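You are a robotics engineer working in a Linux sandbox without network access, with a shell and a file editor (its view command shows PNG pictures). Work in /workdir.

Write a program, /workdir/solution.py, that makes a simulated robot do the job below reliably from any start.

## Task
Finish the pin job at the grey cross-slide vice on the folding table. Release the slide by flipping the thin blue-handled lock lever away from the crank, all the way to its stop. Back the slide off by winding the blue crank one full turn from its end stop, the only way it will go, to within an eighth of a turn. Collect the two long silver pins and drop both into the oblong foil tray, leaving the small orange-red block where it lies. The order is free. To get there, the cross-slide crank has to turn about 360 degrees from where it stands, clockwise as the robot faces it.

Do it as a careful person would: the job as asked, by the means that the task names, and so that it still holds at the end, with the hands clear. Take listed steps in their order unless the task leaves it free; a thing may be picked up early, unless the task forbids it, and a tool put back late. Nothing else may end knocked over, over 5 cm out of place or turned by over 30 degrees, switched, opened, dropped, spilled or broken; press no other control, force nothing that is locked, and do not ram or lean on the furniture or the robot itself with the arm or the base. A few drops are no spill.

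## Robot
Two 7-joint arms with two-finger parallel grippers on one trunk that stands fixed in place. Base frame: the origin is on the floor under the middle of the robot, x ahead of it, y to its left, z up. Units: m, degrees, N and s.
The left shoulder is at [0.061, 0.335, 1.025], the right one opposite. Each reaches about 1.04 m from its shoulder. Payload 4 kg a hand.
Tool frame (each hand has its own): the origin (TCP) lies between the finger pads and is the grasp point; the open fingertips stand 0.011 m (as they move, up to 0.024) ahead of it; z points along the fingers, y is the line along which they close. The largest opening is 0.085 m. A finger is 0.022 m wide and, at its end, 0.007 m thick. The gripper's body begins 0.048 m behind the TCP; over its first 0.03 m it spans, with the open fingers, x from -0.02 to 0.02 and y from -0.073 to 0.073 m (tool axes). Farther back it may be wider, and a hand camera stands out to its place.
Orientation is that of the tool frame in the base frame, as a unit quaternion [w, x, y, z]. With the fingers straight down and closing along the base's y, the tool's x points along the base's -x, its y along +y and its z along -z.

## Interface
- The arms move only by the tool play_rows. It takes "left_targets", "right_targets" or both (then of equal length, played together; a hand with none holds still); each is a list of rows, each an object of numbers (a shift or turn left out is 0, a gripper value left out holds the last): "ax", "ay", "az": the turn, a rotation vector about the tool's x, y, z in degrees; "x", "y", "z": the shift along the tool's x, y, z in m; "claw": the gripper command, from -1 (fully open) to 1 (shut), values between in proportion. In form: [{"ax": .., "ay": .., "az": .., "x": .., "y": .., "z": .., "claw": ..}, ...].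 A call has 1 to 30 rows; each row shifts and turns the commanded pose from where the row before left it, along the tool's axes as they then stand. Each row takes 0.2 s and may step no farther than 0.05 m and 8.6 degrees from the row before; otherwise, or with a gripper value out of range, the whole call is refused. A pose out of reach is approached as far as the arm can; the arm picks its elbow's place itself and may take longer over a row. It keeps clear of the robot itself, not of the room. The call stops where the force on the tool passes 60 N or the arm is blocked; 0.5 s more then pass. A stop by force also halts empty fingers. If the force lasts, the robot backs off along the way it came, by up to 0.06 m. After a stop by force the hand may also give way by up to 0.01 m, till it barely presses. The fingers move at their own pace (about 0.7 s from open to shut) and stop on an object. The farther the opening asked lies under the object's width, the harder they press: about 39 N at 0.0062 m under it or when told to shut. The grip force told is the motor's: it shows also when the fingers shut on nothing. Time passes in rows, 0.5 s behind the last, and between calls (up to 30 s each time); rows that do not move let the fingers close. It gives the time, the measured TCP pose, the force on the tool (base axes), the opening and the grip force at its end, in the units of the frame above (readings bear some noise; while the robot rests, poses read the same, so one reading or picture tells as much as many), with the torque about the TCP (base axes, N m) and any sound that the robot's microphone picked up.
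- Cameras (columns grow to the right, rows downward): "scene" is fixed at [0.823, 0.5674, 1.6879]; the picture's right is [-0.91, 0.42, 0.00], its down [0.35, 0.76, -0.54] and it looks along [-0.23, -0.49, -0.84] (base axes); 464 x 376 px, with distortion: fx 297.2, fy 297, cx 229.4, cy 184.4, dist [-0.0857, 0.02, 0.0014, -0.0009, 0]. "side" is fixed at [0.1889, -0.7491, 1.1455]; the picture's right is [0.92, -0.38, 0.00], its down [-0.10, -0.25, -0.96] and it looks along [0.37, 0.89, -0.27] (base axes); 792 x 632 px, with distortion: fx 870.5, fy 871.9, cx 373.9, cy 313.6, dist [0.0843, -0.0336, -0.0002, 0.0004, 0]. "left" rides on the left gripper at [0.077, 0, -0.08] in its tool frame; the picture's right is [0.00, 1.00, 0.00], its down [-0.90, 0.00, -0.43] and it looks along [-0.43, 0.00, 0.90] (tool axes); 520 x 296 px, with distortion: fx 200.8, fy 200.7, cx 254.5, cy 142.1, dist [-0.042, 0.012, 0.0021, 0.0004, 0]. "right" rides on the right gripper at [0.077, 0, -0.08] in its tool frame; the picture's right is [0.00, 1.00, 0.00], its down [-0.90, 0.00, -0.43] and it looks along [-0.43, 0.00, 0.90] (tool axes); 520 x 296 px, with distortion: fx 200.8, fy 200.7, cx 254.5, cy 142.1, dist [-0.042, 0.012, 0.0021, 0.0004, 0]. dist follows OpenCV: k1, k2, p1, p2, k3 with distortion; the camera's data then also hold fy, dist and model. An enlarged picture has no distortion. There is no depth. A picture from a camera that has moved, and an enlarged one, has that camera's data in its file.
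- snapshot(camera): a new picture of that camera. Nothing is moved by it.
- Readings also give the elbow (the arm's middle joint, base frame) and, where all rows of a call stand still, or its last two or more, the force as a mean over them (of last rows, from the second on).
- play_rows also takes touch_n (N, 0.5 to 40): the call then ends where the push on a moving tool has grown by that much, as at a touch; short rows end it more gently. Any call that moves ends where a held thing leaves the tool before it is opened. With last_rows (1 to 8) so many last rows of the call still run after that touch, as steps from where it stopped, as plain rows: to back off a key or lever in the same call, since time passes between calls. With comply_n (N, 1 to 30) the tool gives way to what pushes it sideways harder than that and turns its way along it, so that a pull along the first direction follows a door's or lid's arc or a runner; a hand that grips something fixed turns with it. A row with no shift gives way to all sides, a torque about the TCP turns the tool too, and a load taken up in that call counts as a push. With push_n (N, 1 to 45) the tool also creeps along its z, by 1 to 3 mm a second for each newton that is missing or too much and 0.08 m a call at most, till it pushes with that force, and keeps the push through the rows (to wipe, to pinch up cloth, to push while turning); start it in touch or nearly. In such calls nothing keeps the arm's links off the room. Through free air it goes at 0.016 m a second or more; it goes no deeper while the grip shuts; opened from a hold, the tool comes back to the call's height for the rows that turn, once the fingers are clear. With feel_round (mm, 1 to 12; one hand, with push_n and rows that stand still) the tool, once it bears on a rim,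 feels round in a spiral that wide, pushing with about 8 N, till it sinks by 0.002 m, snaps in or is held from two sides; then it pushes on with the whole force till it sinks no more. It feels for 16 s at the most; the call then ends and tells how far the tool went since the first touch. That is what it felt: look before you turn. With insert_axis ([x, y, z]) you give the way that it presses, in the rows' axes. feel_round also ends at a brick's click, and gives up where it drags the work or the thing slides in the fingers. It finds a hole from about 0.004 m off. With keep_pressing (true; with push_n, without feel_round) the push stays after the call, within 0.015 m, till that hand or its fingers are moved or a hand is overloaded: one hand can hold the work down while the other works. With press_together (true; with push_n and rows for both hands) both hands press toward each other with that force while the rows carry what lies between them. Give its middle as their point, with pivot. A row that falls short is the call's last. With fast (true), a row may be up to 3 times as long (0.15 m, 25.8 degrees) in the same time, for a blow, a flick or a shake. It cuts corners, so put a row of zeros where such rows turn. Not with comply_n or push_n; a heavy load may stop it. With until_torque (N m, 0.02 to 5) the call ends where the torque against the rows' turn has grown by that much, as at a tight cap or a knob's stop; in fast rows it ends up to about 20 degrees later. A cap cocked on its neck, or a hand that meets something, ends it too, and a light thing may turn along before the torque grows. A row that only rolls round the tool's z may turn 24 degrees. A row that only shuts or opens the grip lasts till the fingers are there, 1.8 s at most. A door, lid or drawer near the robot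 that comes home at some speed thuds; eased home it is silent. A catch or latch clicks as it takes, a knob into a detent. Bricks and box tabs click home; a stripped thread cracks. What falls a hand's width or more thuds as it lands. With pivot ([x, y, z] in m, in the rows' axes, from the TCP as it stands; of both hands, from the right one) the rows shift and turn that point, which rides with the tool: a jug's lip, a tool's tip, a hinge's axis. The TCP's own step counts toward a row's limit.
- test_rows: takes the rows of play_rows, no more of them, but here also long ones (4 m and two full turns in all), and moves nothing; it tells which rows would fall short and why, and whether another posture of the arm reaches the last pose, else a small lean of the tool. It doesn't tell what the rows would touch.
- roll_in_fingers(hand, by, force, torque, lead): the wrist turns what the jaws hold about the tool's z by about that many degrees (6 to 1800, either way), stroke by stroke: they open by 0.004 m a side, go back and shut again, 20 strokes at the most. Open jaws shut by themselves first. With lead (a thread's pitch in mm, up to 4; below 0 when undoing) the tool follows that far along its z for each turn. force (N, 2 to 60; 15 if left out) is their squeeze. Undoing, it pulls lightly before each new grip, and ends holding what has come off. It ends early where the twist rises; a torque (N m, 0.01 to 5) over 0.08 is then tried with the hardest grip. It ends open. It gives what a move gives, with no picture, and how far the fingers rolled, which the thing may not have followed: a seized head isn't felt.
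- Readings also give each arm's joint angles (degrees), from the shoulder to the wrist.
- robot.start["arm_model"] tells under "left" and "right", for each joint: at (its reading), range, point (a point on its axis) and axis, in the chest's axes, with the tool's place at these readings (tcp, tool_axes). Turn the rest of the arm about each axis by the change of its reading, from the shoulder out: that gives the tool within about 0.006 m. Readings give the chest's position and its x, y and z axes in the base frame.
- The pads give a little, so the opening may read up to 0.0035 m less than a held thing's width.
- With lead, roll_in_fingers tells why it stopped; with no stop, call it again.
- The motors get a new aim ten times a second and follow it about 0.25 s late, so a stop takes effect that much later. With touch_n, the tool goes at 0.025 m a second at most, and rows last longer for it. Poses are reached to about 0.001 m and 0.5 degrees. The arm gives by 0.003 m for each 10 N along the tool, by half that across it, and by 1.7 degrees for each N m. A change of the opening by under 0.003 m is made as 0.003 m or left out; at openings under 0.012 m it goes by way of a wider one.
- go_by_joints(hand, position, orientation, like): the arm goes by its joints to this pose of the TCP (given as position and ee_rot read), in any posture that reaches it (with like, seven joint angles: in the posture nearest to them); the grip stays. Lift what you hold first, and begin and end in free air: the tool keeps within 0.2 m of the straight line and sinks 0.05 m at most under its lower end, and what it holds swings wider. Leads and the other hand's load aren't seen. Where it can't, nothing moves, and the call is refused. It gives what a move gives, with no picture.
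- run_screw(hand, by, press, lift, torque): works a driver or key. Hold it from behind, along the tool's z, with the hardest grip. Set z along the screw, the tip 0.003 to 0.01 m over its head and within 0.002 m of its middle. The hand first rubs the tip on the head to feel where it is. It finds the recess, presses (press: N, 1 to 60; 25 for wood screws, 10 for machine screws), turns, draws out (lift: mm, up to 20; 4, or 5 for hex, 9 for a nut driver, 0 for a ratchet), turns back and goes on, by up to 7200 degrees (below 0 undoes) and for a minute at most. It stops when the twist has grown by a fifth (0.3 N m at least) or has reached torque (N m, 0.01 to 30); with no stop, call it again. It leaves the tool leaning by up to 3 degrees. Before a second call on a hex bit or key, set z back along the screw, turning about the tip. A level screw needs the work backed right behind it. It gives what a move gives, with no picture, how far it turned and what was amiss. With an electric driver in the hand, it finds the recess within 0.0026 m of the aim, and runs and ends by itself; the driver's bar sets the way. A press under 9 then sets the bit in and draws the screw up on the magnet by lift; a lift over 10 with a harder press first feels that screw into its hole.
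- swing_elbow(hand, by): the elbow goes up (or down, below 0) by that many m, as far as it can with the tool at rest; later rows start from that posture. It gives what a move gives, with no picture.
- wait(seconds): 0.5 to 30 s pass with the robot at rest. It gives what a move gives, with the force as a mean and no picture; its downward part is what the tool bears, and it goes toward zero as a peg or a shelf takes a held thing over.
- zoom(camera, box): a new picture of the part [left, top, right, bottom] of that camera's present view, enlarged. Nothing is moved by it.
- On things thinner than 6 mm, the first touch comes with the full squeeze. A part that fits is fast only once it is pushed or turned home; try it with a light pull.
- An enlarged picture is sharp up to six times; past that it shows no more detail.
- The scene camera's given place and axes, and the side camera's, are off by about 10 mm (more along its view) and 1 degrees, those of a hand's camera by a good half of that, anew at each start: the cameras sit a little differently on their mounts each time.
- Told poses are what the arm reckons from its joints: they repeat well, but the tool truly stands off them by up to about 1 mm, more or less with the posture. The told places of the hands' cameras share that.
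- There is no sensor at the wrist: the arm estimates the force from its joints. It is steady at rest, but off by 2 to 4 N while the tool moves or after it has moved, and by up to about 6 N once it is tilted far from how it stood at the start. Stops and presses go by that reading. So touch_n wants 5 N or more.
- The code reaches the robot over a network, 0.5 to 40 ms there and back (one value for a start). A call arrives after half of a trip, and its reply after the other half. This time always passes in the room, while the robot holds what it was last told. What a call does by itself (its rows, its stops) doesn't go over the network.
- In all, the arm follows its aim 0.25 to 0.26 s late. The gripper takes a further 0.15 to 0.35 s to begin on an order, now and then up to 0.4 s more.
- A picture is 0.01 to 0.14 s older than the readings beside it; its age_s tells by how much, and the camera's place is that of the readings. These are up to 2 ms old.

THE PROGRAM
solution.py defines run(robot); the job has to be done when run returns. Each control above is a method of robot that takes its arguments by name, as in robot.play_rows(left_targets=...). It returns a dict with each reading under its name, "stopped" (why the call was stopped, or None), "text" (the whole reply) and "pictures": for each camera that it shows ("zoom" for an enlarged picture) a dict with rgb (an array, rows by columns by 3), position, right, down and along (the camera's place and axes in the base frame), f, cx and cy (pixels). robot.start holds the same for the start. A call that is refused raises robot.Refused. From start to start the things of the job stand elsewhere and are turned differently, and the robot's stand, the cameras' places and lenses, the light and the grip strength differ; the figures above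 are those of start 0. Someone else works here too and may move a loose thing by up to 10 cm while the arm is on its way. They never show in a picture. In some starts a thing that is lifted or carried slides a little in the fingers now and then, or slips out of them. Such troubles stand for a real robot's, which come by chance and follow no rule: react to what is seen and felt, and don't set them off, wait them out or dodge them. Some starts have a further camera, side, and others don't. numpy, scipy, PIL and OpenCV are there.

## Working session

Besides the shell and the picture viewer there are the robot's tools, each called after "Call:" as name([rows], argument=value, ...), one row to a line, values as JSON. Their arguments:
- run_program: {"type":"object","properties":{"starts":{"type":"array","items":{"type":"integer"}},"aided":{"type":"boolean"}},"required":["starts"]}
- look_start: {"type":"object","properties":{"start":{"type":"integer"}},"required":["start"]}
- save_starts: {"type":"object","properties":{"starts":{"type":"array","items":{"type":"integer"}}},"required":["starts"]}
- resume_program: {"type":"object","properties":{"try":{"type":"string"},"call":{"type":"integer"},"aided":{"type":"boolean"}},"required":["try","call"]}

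Start 0 reads:
clock: 0.0
left_position: [0.4314, 0.1592, 1.1183]
left_ee_rot: [0.0, 0.001, 1.0, 0.0]
left_force: [0.0, 0.0, 0.0]
left_ft_torque: [0.0, 0.0, 0.0]
left_gripper_width: 0.0852
left_gripper_force: 0.1
left_joint angles: [6.8, 14.6, -24.2, 77.6, 5.9, 89.0, 149.7]
left_elbow: [0.1641, 0.324, 1.433]
right_position: [0.3873, -0.2485, 1.132]
right_ee_rot: [0.001, 0.001, 1.0, 0.0]
right_force: [0.0, 0.0, 0.0]
right_ft_torque: [0.0, 0.0, 0.0]
right_gripper_width: 0.0852
right_gripper_force: 0.0
right_joint angles: [-49.3, 23.4, -92.5, 86.0, 23.5, 94.6, 138.5]
right_elbow: [0.156, -0.4601, 1.413]
chest position: [-0.0001, -0.0002, 1.0246]
chest axes: [[1.0, -0.0004, 0.0], [0.0004, 1.0, 0.0], [0.0, 0.0, 1.0]]
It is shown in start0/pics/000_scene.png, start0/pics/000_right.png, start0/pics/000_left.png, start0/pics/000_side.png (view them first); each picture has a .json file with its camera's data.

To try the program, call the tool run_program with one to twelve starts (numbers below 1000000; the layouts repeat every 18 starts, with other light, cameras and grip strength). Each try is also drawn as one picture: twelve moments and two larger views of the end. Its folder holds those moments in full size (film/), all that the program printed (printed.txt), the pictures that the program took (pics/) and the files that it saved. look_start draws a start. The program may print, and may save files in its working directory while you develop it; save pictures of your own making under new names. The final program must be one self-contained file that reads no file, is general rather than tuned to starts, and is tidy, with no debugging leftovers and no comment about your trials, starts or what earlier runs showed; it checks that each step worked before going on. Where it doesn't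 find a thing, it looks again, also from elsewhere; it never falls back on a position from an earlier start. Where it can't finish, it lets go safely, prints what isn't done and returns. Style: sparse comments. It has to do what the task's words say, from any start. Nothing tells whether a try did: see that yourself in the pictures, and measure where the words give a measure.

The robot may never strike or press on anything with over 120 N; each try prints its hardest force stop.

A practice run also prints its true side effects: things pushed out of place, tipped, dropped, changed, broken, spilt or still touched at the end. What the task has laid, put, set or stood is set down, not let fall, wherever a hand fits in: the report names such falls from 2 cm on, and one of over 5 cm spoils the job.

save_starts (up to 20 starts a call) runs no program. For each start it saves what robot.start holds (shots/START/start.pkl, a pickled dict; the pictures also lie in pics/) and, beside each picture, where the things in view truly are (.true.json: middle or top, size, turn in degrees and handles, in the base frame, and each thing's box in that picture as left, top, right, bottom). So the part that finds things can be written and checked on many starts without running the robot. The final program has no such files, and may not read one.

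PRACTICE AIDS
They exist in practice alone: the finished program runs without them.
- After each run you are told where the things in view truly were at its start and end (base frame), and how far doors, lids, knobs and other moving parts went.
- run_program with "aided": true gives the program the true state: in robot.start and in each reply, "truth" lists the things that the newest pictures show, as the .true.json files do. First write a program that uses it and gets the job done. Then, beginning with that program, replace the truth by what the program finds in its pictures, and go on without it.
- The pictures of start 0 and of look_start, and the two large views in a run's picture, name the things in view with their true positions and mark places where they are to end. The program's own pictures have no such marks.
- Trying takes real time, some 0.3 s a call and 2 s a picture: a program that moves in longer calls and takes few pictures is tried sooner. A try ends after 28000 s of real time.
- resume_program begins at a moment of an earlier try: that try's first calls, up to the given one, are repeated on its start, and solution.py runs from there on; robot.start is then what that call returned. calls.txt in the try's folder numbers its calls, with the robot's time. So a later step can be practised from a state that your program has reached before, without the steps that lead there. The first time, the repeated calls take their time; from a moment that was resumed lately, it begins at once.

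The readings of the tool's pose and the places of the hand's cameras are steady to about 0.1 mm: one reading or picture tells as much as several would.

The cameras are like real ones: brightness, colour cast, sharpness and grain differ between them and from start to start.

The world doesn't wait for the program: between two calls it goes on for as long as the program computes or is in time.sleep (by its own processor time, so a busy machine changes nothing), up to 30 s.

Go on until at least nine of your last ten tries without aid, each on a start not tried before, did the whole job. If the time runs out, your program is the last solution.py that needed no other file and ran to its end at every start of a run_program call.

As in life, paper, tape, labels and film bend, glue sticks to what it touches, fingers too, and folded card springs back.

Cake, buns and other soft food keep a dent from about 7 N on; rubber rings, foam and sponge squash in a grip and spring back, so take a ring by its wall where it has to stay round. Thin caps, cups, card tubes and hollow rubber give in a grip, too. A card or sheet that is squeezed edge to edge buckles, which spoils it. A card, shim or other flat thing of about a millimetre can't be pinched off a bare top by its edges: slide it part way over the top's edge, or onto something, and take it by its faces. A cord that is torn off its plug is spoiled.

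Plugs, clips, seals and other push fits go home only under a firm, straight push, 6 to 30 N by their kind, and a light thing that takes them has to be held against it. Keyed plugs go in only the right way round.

```bash
cd /workdir; ls -laR . | head -50; cat start0/pics/*.json; nproc; free -g; python3 -c "import cv2, scipy, numpy; print(cv2.__version__, scipy.__version__, numpy.__version__)"
```

```text
.:
total 16
drwxr-xr-x  4 agent agent 4096 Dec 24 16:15 .
drwxr-xr-x 22 root  root  4096 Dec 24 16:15 ..
drwxr-xr-x  2 agent agent 4096 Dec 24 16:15 pics
drwxr-xr-x  3 agent agent 4096 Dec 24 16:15 start0

./pics:
total 8
drwxr-xr-x 2 agent agent 4096 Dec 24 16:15 .
drwxr-xr-x 4 agent agent 4096 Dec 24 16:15 ..

./start0:
total 12
drwxr-xr-x 3 agent agent 4096 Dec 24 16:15 .
drwxr-xr-x 4 agent agent 4096 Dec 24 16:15 ..
drwxr-xr-x 2 agent agent 4096 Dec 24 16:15 pics

./start0/pics:
total 1296
drwxr-xr-x 2 agent agent   4096 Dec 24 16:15 .
drwxr-xr-x 3 agent agent   4096 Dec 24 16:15 ..
-rw-r--r-- 1 agent agent    273 Jan  1  1970 000_left.json
-rw-r--r-- 1 agent agent 192937 Jan  1  1970 000_left.png
-rw-r--r-- 1 agent agent    269 Jan  1  1970 000_right.json
-rw-r--r-- 1 agent agent 188334 Jan  1  1970 000_right.png
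-rw-r--r-- 1 agent agent    272 Jan  1  1970 000_scene.json
-rw-r--r-- 1 agent agent 262776 Jan  1  1970 000_scene.png
-rw-r--r-- 1 agent agent    275 Jan  1  1970 000_side.json
-rw-r--r-- 1 agent agent 648038 Jan  1  1970 000_side.png
{"position": [0.3542, 0.1591, 1.1978], "right": [0.0021, 1.0, -0.0005], "down": [0.9024, -0.0017, 0.4308], "along": [0.4308, -0.0013, -0.9024], "f": 200.8, "cx": 254.5, "cy": 142.1, "fy": 200.7, "dist": [-0.042, 0.012, 0.0021, 0.0004, 0], "model": "radial", "age_s": 0.024}{"position": [0.3106, -0.249, 1.2121], "right": [0.0031, 1.0, 0.0], "down": [0.9017, -0.0028, 0.4323], "along": [0.4323, -0.0013, -0.9017], "f": 200.8, "cx": 254.5, "cy": 142.1, "fy": 200.7, "dist": [-0.042, 0.012, 0.0021, 0.0004, 0], "model": "radial", "age_s": 0.027}{"position": [0.823, 0.5674, 1.6879], "right": [-0.9062, 0.4228, 0.0], "down": [0.3547, 0.7602, -0.5444], "along": [-0.2302, -0.4933, -0.8388], "f": 297.2, "cx": 229.4, "cy": 184.4, "fy": 297.0, "dist": [-0.0857, 0.02, 0.0014, -0.0009, 0], "model": "radial", "age_s": 0.1}{"position": [0.1889, -0.7491, 1.1455], "right": [0.9244, -0.3815, 0.0], "down": [-0.1016, -0.2462, -0.9639], "along": [0.3677, 0.891, -0.2663], "f": 870.5, "cx": 373.9, "cy": 313.6, "fy": 871.9, "dist": [0.0843, -0.0336, -0.0002, 0.0004, 0], "model": "radial", "age_s": 0.1}2
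               total        used        free      shared  buff/cache   available
Mem:               3           0           3           0           0           3
Swap:              0           0           0
4.12.0 1.16.1 2.3.5
```

View /workdir/start0/pics/000_scene.png

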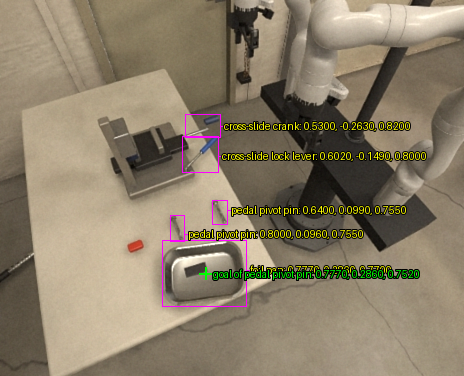

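View /workdir/start0/pics/000_right.png

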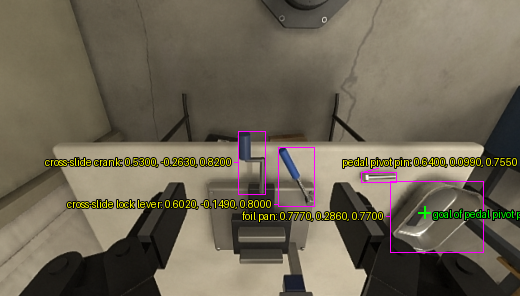

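View /workdir/start0/pics/000_left.png

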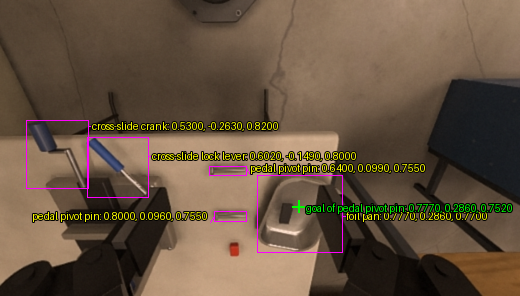

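View /workdir/start0/pics/000_side.png

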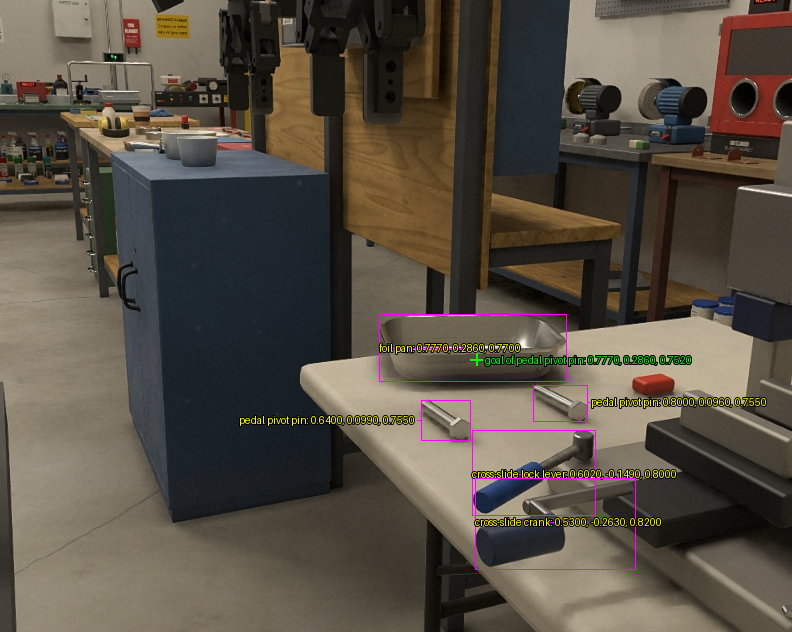

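Call:
save_starts(starts=[0,1,2,3,4,5,6,7,8,9,10,11,12,13,14,15,16,17])

```text
shots/0: start.pkl, pics/000_scene.true.json, pics/000_right.true.json, pics/000_left.true.json, pics/000_side.true.json
shots/1: start.pkl, pics/000_scene.true.json, pics/000_right.true.json, pics/000_left.true.json, pics/000_side.true.json
shots/2: start.pkl, pics/000_scene.true.json, pics/000_right.true.json, pics/000_left.true.json, pics/000_side.true.json
shots/3: start.pkl, pics/000_scene.true.json, pics/000_right.true.json, pics/000_left.true.json, pics/000_side.true.json
shots/4: start.pkl, pics/000_scene.true.json, pics/000_right.true.json, pics/000_left.true.json, pics/000_side.true.json
shots/5: start.pkl, pics/000_scene.true.json, pics/000_right.true.json, pics/000_left.true.json, pics/000_side.true.json
shots/6: start.pkl, pics/000_scene.true.json, pics/000_right.true.json, pics/000_left.true.json, pics/000_side.true.json
shots/7: start.pkl, pics/000_scene.true.json, pics/000_right.true.json, pics/000_left.true.json, pics/000_side.true.json
shots/8: start.pkl, pics/000_scene.true.json, pics/000_right.true.json, pics/000_left.true.json, pics/000_side.true.json
shots/9: start.pkl, pics/000_scene.true.json, pics/000_right.true.json, pics/000_left.true.json, pics/000_side.true.json
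shots/10: start.pkl, pics/000_scene.true.json, pics/000_right.true.json, pics/000_left.true.json, pics/000_side.true.json
shots/11: start.pkl, pics/000_scene.true.json, pics/000_right.true.json, pics/000_left.true.json, pics/000_side.true.json
shots/12: start.pkl, pics/000_scene.true.json, pics/000_right.true.json, pics/000_left.true.json, pics/000_side.true.json
shots/13: start.pkl, pics/000_scene.true.json, pics/000_right.true.json, pics/000_left.true.json, pics/000_side.true.json
shots/14: start.pkl, pics/000_scene.true.json, pics/000_right.true.json, pics/000_left.true.json, pics/000_side.true.json
shots/15: start.pkl, pics/000_scene.true.json, pics/000_right.true.json, pics/000_left.true.json, pics/000_side.true.json
shots/16: start.pkl, pics/000_scene.true.json, pics/000_right.true.json, pics/000_left.true.json, pics/000_side.true.json
shots/17: start.pkl, pics/000_scene.true.json, pics/000_right.true.json, pics/000_left.true.json, pics/000_side.true.json
```

```bash
cd /workdir; ls -R shots/0 shots/1; for c in scene right; do cat shots/0/pics/000_$c.true.json; echo; done; python3 -c "
import pickle
s=pickle.load(open('shots/0/start.pkl','rb'))
for k,v in s.items():
    if k=='pictures':
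        for c,p in v.items():
            print(c,{a:(b if a!='rgb' else b.shape) for a,b in p.items()})
    else: print(k,repr(v))
"
```

```text
shots/0:
pics
start.pkl

shots/0/pics:
000_left.json
000_left.png
000_left.true.json
000_right.json
000_right.png
000_right.true.json
000_scene.json
000_scene.png
000_scene.true.json
000_side.json
000_side.png
000_side.true.json

shots/1:
pics
start.pkl

shots/1/pics:
000_left.json
000_left.png
000_left.true.json
000_right.json
000_right.png
000_right.true.json
000_scene.json
000_scene.png
000_scene.true.json
000_side.json
000_side.png
000_side.true.json
{"time_s": 0.0, "things": [{"name": "cross-slide lock lever", "centre": [0.602, -0.149, 0.8], "handles": [[0.567, -0.167, 0.803]], "moves": "turns", "axis": [0.0, 0.0, 1.0], "pivot": [0.69, -0.103, 0.795], "now": 50.0, "shut_open": [0.0, 50.0], "box": [182, 136, 218, 172]}, {"name": "cross-slide crank", "centre": [0.53, -0.263, 0.82], "handles": [[0.51, -0.273, 0.82]], "moves": "turns", "axis": [1.0, 0.0, 0.0], "pivot": [0.59, -0.233, 0.82], "now": 0.0, "shut_open": [0.0, 2160.0], "box": [185, 114, 220, 137]}, {"name": "pedal pivot pin", "centre": [0.64, 0.099, 0.755], "size": [0.026, 0.023, 0.092], "yaw": 180.0, "tilt": 92, "foot_top_z": [0.742, 0.768], "box": [212, 200, 227, 224]}, {"name": "foil pan", "centre": [0.777, 0.286, 0.77], "size": [0.24, 0.17, 0.05], "yaw": 163.0, "tilt": 0, "foot_top_z": [0.745, 0.795], "box": [162, 240, 246, 306]}, {"name": "pedal pivot pin", "centre": [0.8, 0.096, 0.755], "size": [0.026, 0.023, 0.092], "yaw": 180.0, "tilt": 92, "foot_top_z": [0.742, 0.768], "box": [170, 215, 184, 241]}]}
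{"time_s": 0.0, "things": [{"name": "cross-slide lock lever", "centre": [0.602, -0.149, 0.8], "handles": [[0.567, -0.167, 0.803]], "moves": "turns", "axis": [0.0, 0.0, 1.0], "pivot": [0.69, -0.103, 0.795], "now": 50.0, "shut_open": [0.0, 50.0], "box": [278, 147, 314, 206]}, {"name": "cross-slide crank", "centre": [0.53, -0.263, 0.82], "handles": [[0.51, -0.273, 0.82]], "moves": "turns", "axis": [1.0, 0.0, 0.0], "pivot": [0.59, -0.233, 0.82], "now": 0.0, "shut_open": [0.0, 2160.0], "box": [238, 131, 265, 194]}, {"name": "pedal pivot pin", "centre": [0.64, 0.099, 0.755], "size": [0.026, 0.023, 0.092], "yaw": 180.0, "tilt": 92, "foot_top_z": [0.742, 0.768], "box": [361, 172, 396, 182]}, {"name": "foil pan", "centre": [0.777, 0.286, 0.77], "size": [0.24, 0.17, 0.05], "yaw": 163.0, "tilt": 0, "foot_top_z": [0.745, 0.795], "box": [390, 181, 483, 252]}, {"name": "pedal pivot pin", "centre": [0.8, 0.096, 0.755], "size": [0.026, 0.023, 0.092], "yaw": 180.0, "tilt": 92, "foot_top_z": [0.742, 0.768]}]}
stopped None
text 'clock: 0.0\nleft_position: [0.4314, 0.1592, 1.1183]\nleft_ee_rot: [0.0, 0.001, 1.0, 0.0]\nleft_force: [0.0, 0.0, 0.0]\nleft_ft_torque: [0.0, 0.0, 0.0]\nleft_gripper_width: 0.0852\nleft_gripper_force: 0.1\nleft_joint angles: [6.8, 14.6, -24.2, 77.6, 5.9, 89.0, 149.7]\nleft_elbow: [0.1641, 0.324, 1.433]\nright_position: [0.3873, -0.2485, 1.132]\nright_ee_rot: [0.001, 0.001, 1.0, 0.0]\nright_force: [0.0, 0.0, 0.0]\nright_ft_torque: [0.0, 0.0, 0.0]\nright_gripper_width: 0.0852\nright_gripper_force: 0.0\nright_joint angles: [-49.3, 23.4, -92.5, 86.0, 23.5, 94.6, 138.5]\nright_elbow: [0.156, -0.4601, 1.413]\nchest position: [-0.0001, -0.0002, 1.0246]\nchest axes: [[1.0, -0.0004, 0.0], [0.0004, 1.0, 0.0], [0.0, 0.0, 1.0]]'
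clock 0.0
left_position [0.4314, 0.1592, 1.1183]
left_ee_rot [0.0, 0.001, 1.0, 0.0]
left_force [0.0, 0.0, 0.0]
left_ft_torque [0.0, 0.0, 0.0]
left_gripper_width 0.0852
left_gripper_force 0.1
left_joint angles [6.8, 14.6, -24.2, 77.6, 5.9, 89.0, 149.7]
left_elbow [0.1641, 0.324, 1.433]
right_position [0.3873, -0.2485, 1.132]
right_ee_rot [0.001, 0.001, 1.0, 0.0]
right_force [0.0, 0.0, 0.0]
right_ft_torque [0.0, 0.0, 0.0]
right_gripper_width 0.0852
right_gripper_force 0.0
right_joint angles [-49.3, 23.4, -92.5, 86.0, 23.5, 94.6, 138.5]
right_elbow [0.156, -0.4601, 1.413]
chest position [-0.0001, -0.0002, 1.0246]
chest axes [[1.0, -0.0004, 0.0], [0.0004, 1.0, 0.0], [0.0, 0.0, 1.0]]
scene {'position': array([0.823 , 0.5674, 1.6879]), 'right': array([-0.9062,  0.4228,  0.    ]), 'down': array([ 0.3547,  0.7602, -0.5444]), 'along': array([-0.2302, -0.4933, -0.8388]), 'f': 297.2, 'cx': 229.4, 'cy': 184.4, 'fy': 297.0, 'dist': array([-0.0857,  0.02  ,  0.0014, -0.0009,  0.    ]), 'model': 'radial', 'age_s': 0.1, 'rgb': (376, 464, 3)}
right {'position': array([ 0.3106, -0.249 ,  1.2121]), 'right': array([0.0031, 1.    , 0.    ]), 'down': array([ 0.9017, -0.0028,  0.4323]), 'along': array([ 0.4323, -0.0013, -0.9017]), 'f': 200.8, 'cx': 254.5, 'cy': 142.1, 'fy': 200.7, 'dist': array([-0.042 ,  0.012 ,  0.0021,  0.0004,  0.    ]), 'model': 'radial', 'age_s': 0.027, 'rgb': (296, 520, 3)}
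left {'position': array([0.3542, 0.1591, 1.1978]), 'right': array([ 2.1e-03,  1.0e+00, -5.0e-04]), 'down': array([ 0.9024, -0.0017,  0.4308]), 'along': array([ 0.4308, -0.0013, -0.9024]), 'f': 200.8, 'cx': 254.5, 'cy': 142.1, 'fy': 200.7, 'dist': array([-0.042 ,  0.012 ,  0.0021,  0.0004,  0.    ]), 'model': 'radial', 'age_s': 0.024, 'rgb': (296, 520, 3)}
side {'position': array([ 0.1889, -0.7491,  1.1455]), 'right': array([ 0.9244, -0.3815,  0.    ]), 'down': array([-0.1016, -0.2462, -0.9639]), 'along': array([ 0.3677,  0.891 , -0.2663]), 'f': 870.5, 'cx': 373.9, 'cy': 313.6, 'fy': 871.9, 'dist': array([ 0.0843, -0.0336, -0.0002,  0.0004,  0.    ]), 'model': 'radial', 'age_s': 0.1, 'rgb': (632, 792, 3)}
arm_model {'left': {'at': [6.76, 14.59, -24.16, 77.65, 5.9, 89.02, 149.7], 'range': [[-175.0, 175.0], [-126.0, 126.0], [-175.0, 175.0], [2.0, 145.0], [-175.0, 175.0], [-117.0, 117.0], [-175.0, 175.0]], 'point': [[0.06, 0.33, -0.1284], [0.0606, 0.3353, 0.0], [0.114, 0.3354, 0.2036], [0.1634, 0.3237, 0.4079], [0.3401, 0.213, 0.4049], [0.4314, 0.1594, 0.403], [0.4313, 0.1592, 0.2356]], 'axis': [[0.0, 0.0, -1.0], [0.1177, 0.993, 0.0], [0.2501, -0.0296, 0.9678], [0.5007, 0.8595, -0.1031], [0.863, -0.5049, -0.0174], [0.505, 0.8631, -0.0002], [-0.0003, -0.0001, -1.0]], 'slides': [False, False, False, False, False, False, False], 'tcp': [0.4312, 0.1592, 0.0935], 'tool_axes': [[-1.0, 0.0005, 0.0003], [0.0005, 1.0, -0.0001], [-0.0003, -0.0001, -1.0]]}, 'right': {'at': [-49.31, 23.43, -92.49, 85.99, 23.5, 94.6, 138.52], 'range': [[-175.0, 175.0], [-126.0, 126.0], [-175.0, 175.0], [2.0, 145.0], [-175.0, 175.0], [-117.0, 117.0], [-175.0, 175.0]], 'point': [[0.06, -0.33, -0.1284], [0.0559, -0.3335, 0.0], [0.1056, -0.4011, 0.193], [0.1561, -0.4602, 0.3886], [0.308, -0.3187, 0.4081], [0.3871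, -0.2487, 0.4167], [0.3871, -0.2485, 0.2493]], 'axis': [[0.0, 0.0, 1.0], [0.7582, 0.652, 0.0], [-0.2592, 0.3014, -0.9176], [-0.6307, 0.6667, 0.3972], [-0.7478, -0.6589, -0.0814], [-0.6611, 0.7503, -0.0002], [-0.0011, -0.0007, 1.0]], 'slides': [False, False, False, False, False, False, False], 'tcp': [0.3873, -0.2484, 0.1072], 'tool_axes': [[-1.0, 0.0017, -0.0011], [0.0017, 1.0, 0.0007], [0.0011, 0.0007, -1.0]]}}
```

```bash
cd /workdir; cat > show.py <<'E'
import json,glob,pickle,sys,os
import numpy as np
for s in map(int,sys.argv[1:]):
    st=pickle.load(open(f'shots/{s}/start.pkl','rb'))
    print('==',s,list(st['pictures']),st['left_position'],st['right_position'],st['chest position'],np.round(st['pictures']['scene']['position'],2), st['pictures']['scene']['rgb'].shape, st['pictures']['scene']['f'], st['pictures']['left']['rgb'].shape, st['pictures']['left']['f'])
    seen={}
    for f in glob.glob(f'shots/{s}/pics/*.true.json'):
        for t in json.load(open(f))['things']:
            t.pop('box',None)
            seen[(t['name'],tuple(t['centre']))]=t
    for k in sorted(seen):
        t=seen[k]; print('  ',' '.join(f'{v}' if a=='name' else f'{a}={v}' for a,v in t.items() if a!='moves'))
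E
python3 show.py $(seq 0 17)
```

```text
== 0 ['scene', 'right', 'left', 'side'] [0.4314, 0.1592, 1.1183] [0.3873, -0.2485, 1.132] [-0.0001, -0.0002, 1.0246] [0.82 0.57 1.69] (376, 464, 3) 297.2 (296, 520, 3) 200.8
   cross-slide crank centre=[0.53, -0.263, 0.82] handles=[[0.51, -0.273, 0.82]] axis=[1.0, 0.0, 0.0] pivot=[0.59, -0.233, 0.82] now=0.0 shut_open=[0.0, 2160.0]
   cross-slide lock lever centre=[0.602, -0.149, 0.8] handles=[[0.567, -0.167, 0.803]] axis=[0.0, 0.0, 1.0] pivot=[0.69, -0.103, 0.795] now=50.0 shut_open=[0.0, 50.0]
   foil pan centre=[0.777, 0.286, 0.77] size=[0.24, 0.17, 0.05] yaw=163.0 tilt=0 foot_top_z=[0.745, 0.795]
   pedal pivot pin centre=[0.64, 0.099, 0.755] size=[0.026, 0.023, 0.092] yaw=180.0 tilt=92 foot_top_z=[0.742, 0.768]
   pedal pivot pin centre=[0.8, 0.096, 0.755] size=[0.026, 0.023, 0.092] yaw=180.0 tilt=92 foot_top_z=[0.742, 0.768]
== 1 ['scene', 'right', 'left', 'side'] [0.4245, 0.1777, 1.0869] [0.4121, -0.2038, 1.0968] [0.0, 0.0, 1.0246] [1.28 0.14 1.44] (376, 464, 3) 414.3 (296, 520, 3) 200.8
   cross-slide crank centre=[0.53, -0.213, 0.82] handles=[[0.51, -0.223, 0.82]] axis=[1.0, 0.0, 0.0] pivot=[0.59, -0.183, 0.82] now=0.0 shut_open=[0.0, 2160.0]
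   cross-slide lock lever centre=[0.602, -0.099, 0.8] handles=[[0.567, -0.117, 0.803]] axis=[0.0, 0.0, 1.0] pivot=[0.69, -0.053, 0.795] now=50.0 shut_open=[0.0, 50.0]
   foil pan centre=[0.709, 0.307, 0.77] size=[0.24, 0.17, 0.05] yaw=-6.0 tilt=0 foot_top_z=[0.745, 0.795]
   pedal pivot pin centre=[0.64, 0.149, 0.755] size=[0.026, 0.023, 0.092] yaw=180.0 tilt=92 foot_top_z=[0.742, 0.768]
   pedal pivot pin centre=[0.8, 0.146, 0.755] size=[0.026, 0.023, 0.092] yaw=180.0 tilt=92 foot_top_z=[0.742, 0.768]
   steel offcut centre=[0.686, 0.329, 0.756] size=[0.07, 0.03, 0.014] yaw=4.0 tilt=0 foot_top_z=[0.749, 0.763]
== 2 ['scene', 'right', 'left', 'side'] [0.4483, 0.1032, 1.05] [0.4, -0.2277, 1.1274] [0.0001, -0.0, 1.0249] [ 0.89 -0.36  1.64] (376, 464, 3) 352.4 (296, 520, 3) 200.8
   cross-slide crank centre=[0.48, -0.263, 0.82] handles=[[0.46, -0.273, 0.82]] axis=[1.0, 0.0, 0.0] pivot=[0.54, -0.233, 0.82] now=0.0 shut_open=[0.0, 2160.0]
   cross-slide lock lever centre=[0.552, -0.149, 0.8] handles=[[0.517, -0.167, 0.803]] axis=[0.0, 0.0, 1.0] pivot=[0.64, -0.103, 0.795] now=50.0 shut_open=[0.0, 50.0]
   foil pan centre=[0.652, 0.301, 0.77] size=[0.24, 0.17, 0.05] yaw=20.0 tilt=0 foot_top_z=[0.745, 0.795]
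   pedal pivot pin centre=[0.59, 0.099, 0.755] size=[0.026, 0.023, 0.092] yaw=180.0 tilt=92 foot_top_z=[0.742, 0.768]
   pedal pivot pin centre=[0.75, 0.096, 0.755] size=[0.026, 0.023, 0.092] yaw=180.0 tilt=92 foot_top_z=[0.742, 0.768]
   steel offcut centre=[0.622, 0.311, 0.756] size=[0.07, 0.03, 0.014] yaw=30.0 tilt=0 foot_top_z=[0.749, 0.763]
== 3 ['scene', 'right', 'left', 'side'] [0.3564, 0.121, 1.1581] [0.4014, -0.2255, 1.1655] [0.0, -0.0001, 1.0248] [0.63 0.7  1.56] (376, 464, 3) 406.0 (296, 520, 3) 200.8
   cross-slide crank centre=[0.53, -0.313, 0.82] handles=[[0.51, -0.323, 0.82]] axis=[1.0, 0.0, 0.0] pivot=[0.59, -0.283, 0.82] now=0.0 shut_open=[0.0, 2160.0]
   cross-slide lock lever centre=[0.602, -0.199, 0.8] handles=[[0.567, -0.217, 0.803]] axis=[0.0, 0.0, 1.0] pivot=[0.69, -0.153, 0.795] now=50.0 shut_open=[0.0, 50.0]
   foil pan centre=[0.865, 0.215, 0.77] size=[0.24, 0.17, 0.05] yaw=-1.0 tilt=0 foot_top_z=[0.745, 0.795]
   pedal pivot pin centre=[0.64, 0.049, 0.755] size=[0.026, 0.023, 0.092] yaw=180.0 tilt=92 foot_top_z=[0.742, 0.768]
   pedal pivot pin centre=[0.8, 0.046, 0.755] size=[0.026, 0.023, 0.092] yaw=180.0 tilt=92 foot_top_z=[0.742, 0.768]
== 4 ['scene', 'right', 'left', 'side'] [0.421, 0.1831, 1.0908] [0.4178, -0.1932, 1.081] [-0.0001, -0.0001, 1.0248] [1.26 0.05 1.66] (376, 464, 3) 409.1 (296, 520, 3) 200.8
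   cross-slide crank centre=[0.53, -0.263, 0.82] handles=[[0.51, -0.273, 0.82]] axis=[1.0, 0.0, 0.0] pivot=[0.59, -0.233, 0.82] now=0.0 shut_open=[0.0, 2160.0]
   cross-slide lock lever centre=[0.602, -0.149, 0.8] handles=[[0.567, -0.167, 0.803]] axis=[0.0, 0.0, 1.0] pivot=[0.69, -0.103, 0.795] now=50.0 shut_open=[0.0, 50.0]
   foil pan centre=[0.843, 0.29, 0.77] size=[0.24, 0.17, 0.05] yaw=-32.0 tilt=0 foot_top_z=[0.745, 0.795]
   pedal pivot pin centre=[0.64, 0.099, 0.755] size=[0.026, 0.023, 0.092] yaw=180.0 tilt=92 foot_top_z=[0.742, 0.768]
   pedal pivot pin centre=[0.8, 0.096, 0.755] size=[0.026, 0.023, 0.092] yaw=180.0 tilt=92 foot_top_z=[0.742, 0.768]
== 5 ['scene', 'right', 'left', 'side'] [0.4463, 0.1128, 1.1274] [0.4775, -0.2593, 1.0704] [-0.0001, -0.0001, 1.0247] [ 1.15 -0.1   1.59] (376, 464, 3) 384.1 (296, 520, 3) 200.8
   cross-slide crank centre=[0.48, -0.263, 0.82] handles=[[0.46, -0.273, 0.82]] axis=[1.0, 0.0, 0.0] pivot=[0.54, -0.233, 0.82] now=0.0 shut_open=[0.0, 2160.0]
   cross-slide lock lever centre=[0.552, -0.149, 0.8] handles=[[0.517, -0.167, 0.803]] axis=[0.0, 0.0, 1.0] pivot=[0.64, -0.103, 0.795] now=50.0 shut_open=[0.0, 50.0]
   foil pan centre=[0.692, 0.293, 0.77] size=[0.24, 0.17, 0.05] yaw=-21.0 tilt=0 foot_top_z=[0.745, 0.795]
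   pedal pivot pin centre=[0.59, 0.099, 0.755] size=[0.026, 0.023, 0.092] yaw=180.0 tilt=92 foot_top_z=[0.742, 0.768]
   pedal pivot pin centre=[0.75, 0.096, 0.755] size=[0.026, 0.023, 0.092] yaw=180.0 tilt=92 foot_top_z=[0.742, 0.768]
   vice slide centre=[0.741, -0.233, 0.827] axis=[1.0, 0.0, 0.0] now=0.0 shut_open=[0.0, 0.03]
== 6 ['scene', 'right', 'left', 'side'] [0.4274, 0.1695, 1.1211] [0.4189, -0.1899, 1.0745] [-0.0001, 0.0001, 1.0247] [1.13 0.13 1.6 ] (376, 464, 3) 407.9 (296, 520, 3) 200.8
   cross-slide crank centre=[0.48, -0.213, 0.82] handles=[[0.46, -0.223, 0.82]] axis=[1.0, 0.0, 0.0] pivot=[0.54, -0.183, 0.82] now=0.0 shut_open=[0.0, 2160.0]
   cross-slide lock lever centre=[0.552, -0.099, 0.8] handles=[[0.517, -0.117, 0.803]] axis=[0.0, 0.0, 1.0] pivot=[0.64, -0.053, 0.795] now=50.0 shut_open=[0.0, 50.0]
   foil pan centre=[0.697, 0.343, 0.77] size=[0.24, 0.17, 0.05] yaw=-95.0 tilt=0 foot_top_z=[0.745, 0.795]
   pedal pivot pin centre=[0.59, 0.149, 0.755] size=[0.026, 0.023, 0.092] yaw=180.0 tilt=92 foot_top_z=[0.742, 0.768]
   pedal pivot pin centre=[0.75, 0.146, 0.755] size=[0.026, 0.023, 0.092] yaw=180.0 tilt=92 foot_top_z=[0.742, 0.768]
   vice slide centre=[0.741, -0.183, 0.827] axis=[1.0, 0.0, 0.0] now=0.0 shut_open=[0.0, 0.03]
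== 7 ['scene', 'right', 'left', 'side'] [0.4183, 0.1914, 1.1616] [0.4343, -0.1516, 1.0973] [-0.0, 0.0, 1.0247] [ 1.13 -0.21  1.68] (376, 464, 3) 354.3 (296, 520, 3) 200.8
   cross-slide crank centre=[0.48, -0.213, 0.82] handles=[[0.46, -0.223, 0.82]] axis=[1.0, 0.0, 0.0] pivot=[0.54, -0.183, 0.82] now=0.0 shut_open=[0.0, 2160.0]
   cross-slide lock lever centre=[0.552, -0.099, 0.8] handles=[[0.517, -0.117, 0.803]] axis=[0.0, 0.0, 1.0] pivot=[0.64, -0.053, 0.795] now=50.0 shut_open=[0.0, 50.0]
   foil pan centre=[0.815, 0.358, 0.77] size=[0.24, 0.17, 0.05] yaw=-5.0 tilt=0 foot_top_z=[0.745, 0.795]
   pedal pivot pin centre=[0.59, 0.149, 0.755] size=[0.026, 0.023, 0.092] yaw=180.0 tilt=92 foot_top_z=[0.742, 0.768]
   pedal pivot pin centre=[0.75, 0.146, 0.755] size=[0.026, 0.023, 0.092] yaw=180.0 tilt=92 foot_top_z=[0.742, 0.768]
   vice slide centre=[0.741, -0.183, 0.827] axis=[1.0, 0.0, 0.0] now=0.0 shut_open=[0.0, 0.03]
== 8 ['scene', 'right', 'left', 'side'] [0.4295, 0.1642, 1.1511] [0.4181, -0.1928, 1.1494] [-0.0001, 0.0, 1.0248] [1.22 0.34 1.63] (376, 464, 3) 314.9 (296, 520, 3) 200.8
   cross-slide crank centre=[0.48, -0.213, 0.82] handles=[[0.46, -0.223, 0.82]] axis=[1.0, 0.0, 0.0] pivot=[0.54, -0.183, 0.82] now=0.0 shut_open=[0.0, 2160.0]
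   cross-slide lock lever centre=[0.552, -0.099, 0.8] handles=[[0.517, -0.117, 0.803]] axis=[0.0, 0.0, 1.0] pivot=[0.64, -0.053, 0.795] now=50.0 shut_open=[0.0, 50.0]
   foil pan centre=[0.794, 0.342, 0.77] size=[0.24, 0.17, 0.05] yaw=-22.0 tilt=0 foot_top_z=[0.745, 0.795]
   pedal pivot pin centre=[0.59, 0.149, 0.755] size=[0.026, 0.023, 0.092] yaw=180.0 tilt=92 foot_top_z=[0.742, 0.768]
   pedal pivot pin centre=[0.75, 0.146, 0.755] size=[0.026, 0.023, 0.092] yaw=180.0 tilt=92 foot_top_z=[0.742, 0.768]
== 9 ['scene', 'right', 'left', 'side'] [0.4488, 0.0978, 1.1309] [0.4105, -0.2075, 1.1593] [0.0002, -0.0001, 1.0248] [ 0.84 -0.85  1.89] (376, 464, 3) 465.9 (296, 520, 3) 200.8
   cross-slide crank centre=[0.48, -0.263, 0.82] handles=[[0.46, -0.273, 0.82]] axis=[1.0, 0.0, 0.0] pivot=[0.54, -0.233, 0.82] now=0.0 shut_open=[0.0, 2160.0]
   cross-slide lock lever centre=[0.552, -0.149, 0.8] handles=[[0.517, -0.167, 0.803]] axis=[0.0, 0.0, 1.0] pivot=[0.64, -0.103, 0.795] now=50.0 shut_open=[0.0, 50.0]
   foil pan centre=[0.847, 0.286, 0.77] size=[0.24, 0.17, 0.05] yaw=-17.0 tilt=0 foot_top_z=[0.745, 0.795]
   pedal pivot pin centre=[0.59, 0.099, 0.755] size=[0.026, 0.023, 0.092] yaw=180.0 tilt=92 foot_top_z=[0.742, 0.768]
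   pedal pivot pin centre=[0.75, 0.096, 0.755] size=[0.026, 0.023, 0.092] yaw=180.0 tilt=92 foot_top_z=[0.742, 0.768]
== 10 ['scene', 'right', 'left', 'side'] [0.4423, 0.1258, 1.0727] [0.4143, -0.1995, 1.1011] [0.0001, -0.0001, 1.025] [1.12 0.2  1.51] (376, 464, 3) 388.7 (296, 520, 3) 200.8
   cross-slide crank centre=[0.48, -0.263, 0.82] handles=[[0.46, -0.273, 0.82]] axis=[1.0, 0.0, 0.0] pivot=[0.54, -0.233, 0.82] now=0.0 shut_open=[0.0, 2160.0]
   cross-slide lock lever centre=[0.552, -0.149, 0.8] handles=[[0.517, -0.167, 0.803]] axis=[0.0, 0.0, 1.0] pivot=[0.64, -0.103, 0.795] now=50.0 shut_open=[0.0, 50.0]
   foil pan centre=[0.639, 0.256, 0.77] size=[0.24, 0.17, 0.05] yaw=-179.0 tilt=0 foot_top_z=[0.745, 0.795]
   pedal pivot pin centre=[0.59, 0.099, 0.755] size=[0.026, 0.023, 0.092] yaw=180.0 tilt=92 foot_top_z=[0.742, 0.768]
   pedal pivot pin centre=[0.75, 0.096, 0.755] size=[0.026, 0.023, 0.092] yaw=180.0 tilt=92 foot_top_z=[0.742, 0.768]
   steel offcut centre=[0.664, 0.236, 0.756] size=[0.07, 0.03, 0.014] yaw=-170.0 tilt=0 foot_top_z=[0.749, 0.763]
   vice slide centre=[0.741, -0.233, 0.827] axis=[1.0, 0.0, 0.0] now=0.0 shut_open=[0.0, 0.03]
== 11 ['scene', 'right', 'left', 'side'] [0.4433, 0.1222, 1.1131] [0.4109, -0.2058, 1.1044] [-0.0002, -0.0, 1.0248] [1.15 0.19 1.68] (376, 464, 3) 334.5 (296, 520, 3) 200.8
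   cross-slide crank centre=[0.48, -0.263, 0.82] handles=[[0.46, -0.273, 0.82]] axis=[1.0, 0.0, 0.0] pivot=[0.54, -0.233, 0.82] now=0.0 shut_open=[0.0, 2160.0]
   cross-slide lock lever centre=[0.552, -0.149, 0.8] handles=[[0.517, -0.167, 0.803]] axis=[0.0, 0.0, 1.0] pivot=[0.64, -0.103, 0.795] now=50.0 shut_open=[0.0, 50.0]
   foil pan centre=[0.821, 0.274, 0.77] size=[0.24, 0.17, 0.05] yaw=-6.0 tilt=0 foot_top_z=[0.745, 0.795]
   pedal pivot pin centre=[0.59, 0.099, 0.755] size=[0.026, 0.023, 0.092] yaw=180.0 tilt=92 foot_top_z=[0.742, 0.768]
   pedal pivot pin centre=[0.75, 0.096, 0.755] size=[0.026, 0.023, 0.092] yaw=180.0 tilt=92 foot_top_z=[0.742, 0.768]
   vice slide centre=[0.741, -0.233, 0.827] axis=[1.0, 0.0, 0.0] now=0.0 shut_open=[0.0, 0.03]
== 12 ['scene', 'right', 'left', 'side'] [0.3524, 0.1318, 1.1748] [0.3991, -0.2291, 1.1299] [-0.0001, -0.0001, 1.0248] [ 0.6  -0.63  1.57] (376, 464, 3) 415.2 (296, 520, 3) 200.8
   cross-slide crank centre=[0.48, -0.263, 0.82] handles=[[0.46, -0.273, 0.82]] axis=[1.0, 0.0, 0.0] pivot=[0.54, -0.233, 0.82] now=0.0 shut_open=[0.0, 2160.0]
   cross-slide lock lever centre=[0.552, -0.149, 0.8] handles=[[0.517, -0.167, 0.803]] axis=[0.0, 0.0, 1.0] pivot=[0.64, -0.103, 0.795] now=50.0 shut_open=[0.0, 50.0]
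   foil pan centre=[0.698, 0.272, 0.77] size=[0.24, 0.17, 0.05] yaw=-174.0 tilt=0 foot_top_z=[0.745, 0.795]
   pedal pivot pin centre=[0.59, 0.099, 0.755] size=[0.026, 0.023, 0.092] yaw=180.0 tilt=92 foot_top_z=[0.742, 0.768]
   pedal pivot pin centre=[0.75, 0.096, 0.755] size=[0.026, 0.023, 0.092] yaw=180.0 tilt=92 foot_top_z=[0.742, 0.768]
== 13 ['scene', 'right', 'left', 'side'] [0.3584, 0.1132, 1.1642] [0.3914, -0.242, 1.1222] [-0.0001, -0.0002, 1.0248] [1.05 0.62 1.51] (376, 464, 3) 318.9 (296, 520, 3) 200.8
   cross-slide crank centre=[0.48, -0.263, 0.82] handles=[[0.46, -0.273, 0.82]] axis=[1.0, 0.0, 0.0] pivot=[0.54, -0.233, 0.82] now=0.0 shut_open=[0.0, 2160.0]
   cross-slide lock lever centre=[0.552, -0.149, 0.8] handles=[[0.517, -0.167, 0.803]] axis=[0.0, 0.0, 1.0] pivot=[0.64, -0.103, 0.795] now=50.0 shut_open=[0.0, 50.0]
   foil pan centre=[0.791, 0.256, 0.77] size=[0.24, 0.17, 0.05] yaw=-175.0 tilt=0 foot_top_z=[0.745, 0.795]
   pedal pivot pin centre=[0.59, 0.099, 0.755] size=[0.026, 0.023, 0.092] yaw=180.0 tilt=92 foot_top_z=[0.742, 0.768]
   pedal pivot pin centre=[0.75, 0.096, 0.755] size=[0.026, 0.023, 0.092] yaw=180.0 tilt=92 foot_top_z=[0.742, 0.768]
== 14 ['scene', 'right', 'left', 'side'] [0.4202, 0.1886, 1.1124] [0.4057, -0.2158, 1.1239] [0.0001, -0.0, 1.0249] [1.05 0.52 1.59] (376, 464, 3) 299.2 (296, 520, 3) 200.8
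   cross-slide crank centre=[0.48, -0.213, 0.82] handles=[[0.46, -0.223, 0.82]] axis=[1.0, 0.0, 0.0] pivot=[0.54, -0.183, 0.82] now=0.0 shut_open=[0.0, 2160.0]
   cross-slide lock lever centre=[0.552, -0.099, 0.8] handles=[[0.517, -0.117, 0.803]] axis=[0.0, 0.0, 1.0] pivot=[0.64, -0.053, 0.795] now=50.0 shut_open=[0.0, 50.0]
   foil pan centre=[0.76, 0.34, 0.77] size=[0.24, 0.17, 0.05] yaw=92.0 tilt=0 foot_top_z=[0.745, 0.795]
   pedal pivot pin centre=[0.59, 0.149, 0.755] size=[0.026, 0.023, 0.092] yaw=180.0 tilt=92 foot_top_z=[0.742, 0.768]
   pedal pivot pin centre=[0.75, 0.146, 0.755] size=[0.026, 0.023, 0.092] yaw=180.0 tilt=92 foot_top_z=[0.742, 0.768]
   vice slide centre=[0.741, -0.183, 0.827] axis=[1.0, 0.0, 0.0] now=0.0 shut_open=[0.0, 0.03]
== 15 ['scene', 'right', 'left', 'side'] [0.3504, 0.1381, 1.163] [0.4064, -0.2161, 1.168] [-0.0001, 0.0, 1.025] [ 1.22 -0.07  1.63] (376, 464, 3) 391.6 (296, 520, 3) 200.8
   cross-slide crank centre=[0.48, -0.263, 0.82] handles=[[0.46, -0.273, 0.82]] axis=[1.0, 0.0, 0.0] pivot=[0.54, -0.233, 0.82] now=0.0 shut_open=[0.0, 2160.0]
   cross-slide lock lever centre=[0.552, -0.149, 0.8] handles=[[0.517, -0.167, 0.803]] axis=[0.0, 0.0, 1.0] pivot=[0.64, -0.103, 0.795] now=50.0 shut_open=[0.0, 50.0]
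   foil pan centre=[0.77, 0.28, 0.77] size=[0.24, 0.17, 0.05] yaw=21.0 tilt=0 foot_top_z=[0.745, 0.795]
   pedal pivot pin centre=[0.59, 0.099, 0.755] size=[0.026, 0.023, 0.092] yaw=180.0 tilt=92 foot_top_z=[0.742, 0.768]
   pedal pivot pin centre=[0.75, 0.096, 0.755] size=[0.026, 0.023, 0.092] yaw=180.0 tilt=92 foot_top_z=[0.742, 0.768]
== 16 ['scene', 'right', 'left', 'side'] [0.3553, 0.1233, 1.1536] [0.4114, -0.2044, 1.0769] [0.0001, 0.0001, 1.0246] [ 0.92 -0.46  1.66] (376, 464, 3) 344.0 (296, 520, 3) 200.8
   cross-slide crank centre=[0.48, -0.263, 0.82] handles=[[0.46, -0.273, 0.82]] axis=[1.0, 0.0, 0.0] pivot=[0.54, -0.233, 0.82] now=0.0 shut_open=[0.0, 2160.0]
   cross-slide lock lever centre=[0.552, -0.149, 0.8] handles=[[0.517, -0.167, 0.803]] axis=[0.0, 0.0, 1.0] pivot=[0.64, -0.103, 0.795] now=50.0 shut_open=[0.0, 50.0]
   foil pan centre=[0.788, 0.301, 0.77] size=[0.24, 0.17, 0.05] yaw=10.0 tilt=0 foot_top_z=[0.745, 0.795]
   pedal pivot pin centre=[0.59, 0.099, 0.755] size=[0.026, 0.023, 0.092] yaw=180.0 tilt=92 foot_top_z=[0.742, 0.768]
   pedal pivot pin centre=[0.75, 0.096, 0.755] size=[0.026, 0.023, 0.092] yaw=180.0 tilt=92 foot_top_z=[0.742, 0.768]
   vice slide centre=[0.741, -0.233, 0.827] axis=[1.0, 0.0, 0.0] now=0.0 shut_open=[0.0, 0.03]
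== 17 ['scene', 'right', 'left', 'side'] [0.4316, 0.1591, 1.1364] [0.4572, -0.2941, 1.0763] [0.0, 0.0, 1.0247] [0.9  0.37 1.68] (376, 464, 3) 300.5 (296, 520, 3) 200.8
   cross-slide crank centre=[0.48, -0.263, 0.82] handles=[[0.46, -0.273, 0.82]] axis=[1.0, 0.0, 0.0] pivot=[0.54, -0.233, 0.82] now=0.0 shut_open=[0.0, 2160.0]
   cross-slide lock lever centre=[0.552, -0.149, 0.8] handles=[[0.517, -0.167, 0.803]] axis=[0.0, 0.0, 1.0] pivot=[0.64, -0.103, 0.795] now=50.0 shut_open=[0.0, 50.0]
   foil pan centre=[0.657, 0.286, 0.77] size=[0.24, 0.17, 0.05] yaw=-3.0 tilt=0 foot_top_z=[0.745, 0.795]
   pedal pivot pin centre=[0.59, 0.099, 0.755] size=[0.026, 0.023, 0.092] yaw=180.0 tilt=92 foot_top_z=[0.742, 0.768]
   pedal pivot pin centre=[0.75, 0.096, 0.755] size=[0.026, 0.023, 0.092] yaw=180.0 tilt=92 foot_top_z=[0.742, 0.768]
   vice slide centre=[0.741, -0.233, 0.827] axis=[1.0, 0.0, 0.0] now=0.0 shut_open=[0.0, 0.03]
```

```bash
cd /workdir; cat > mont.py <<'E'
import sys,cv2,numpy as np
def mont(files,out,cols,w=None):
    ims=[cv2.imread(f) for f in files]
    H=max(i.shape[0] for i in ims);W=max(i.shape[1] for i in ims)
    if w: H=int(H*w/W);W=w
    rows=(len(ims)+cols-1)//cols
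    o=np.zeros((rows*H,cols*W,3),np.uint8)
    for k,(i,f) in enumerate(zip(ims,files)):
        s=min(W/i.shape[1],H/i.shape[0]); i=cv2.resize(i,(int(i.shape[1]*s),int(i.shape[0]*s)),interpolation=cv2.INTER_AREA if s<1 else cv2.INTER_CUBIC)
        i=i[:H,:W].copy()
        cv2.putText(i,f[-28:],(3,12),0,.4,(0,255,255),1)
        o[k//cols*H:k//cols*H+i.shape[0],k%cols*W:k%cols*W+i.shape[1]]=i
    cv2.imwrite(out,o)
if __name__=='__main__':
    mont(sys.argv[4:],sys.argv[1],int(sys.argv[2]),int(sys.argv[3]) or None)
E
python3 mont.py m1.png 3 520 shots/{0..8}/pics/000_scene.png; python3 mont.py m2.png 3 520 shots/{9..17}/pics/000_scene.png
```

```text
(no output)
```

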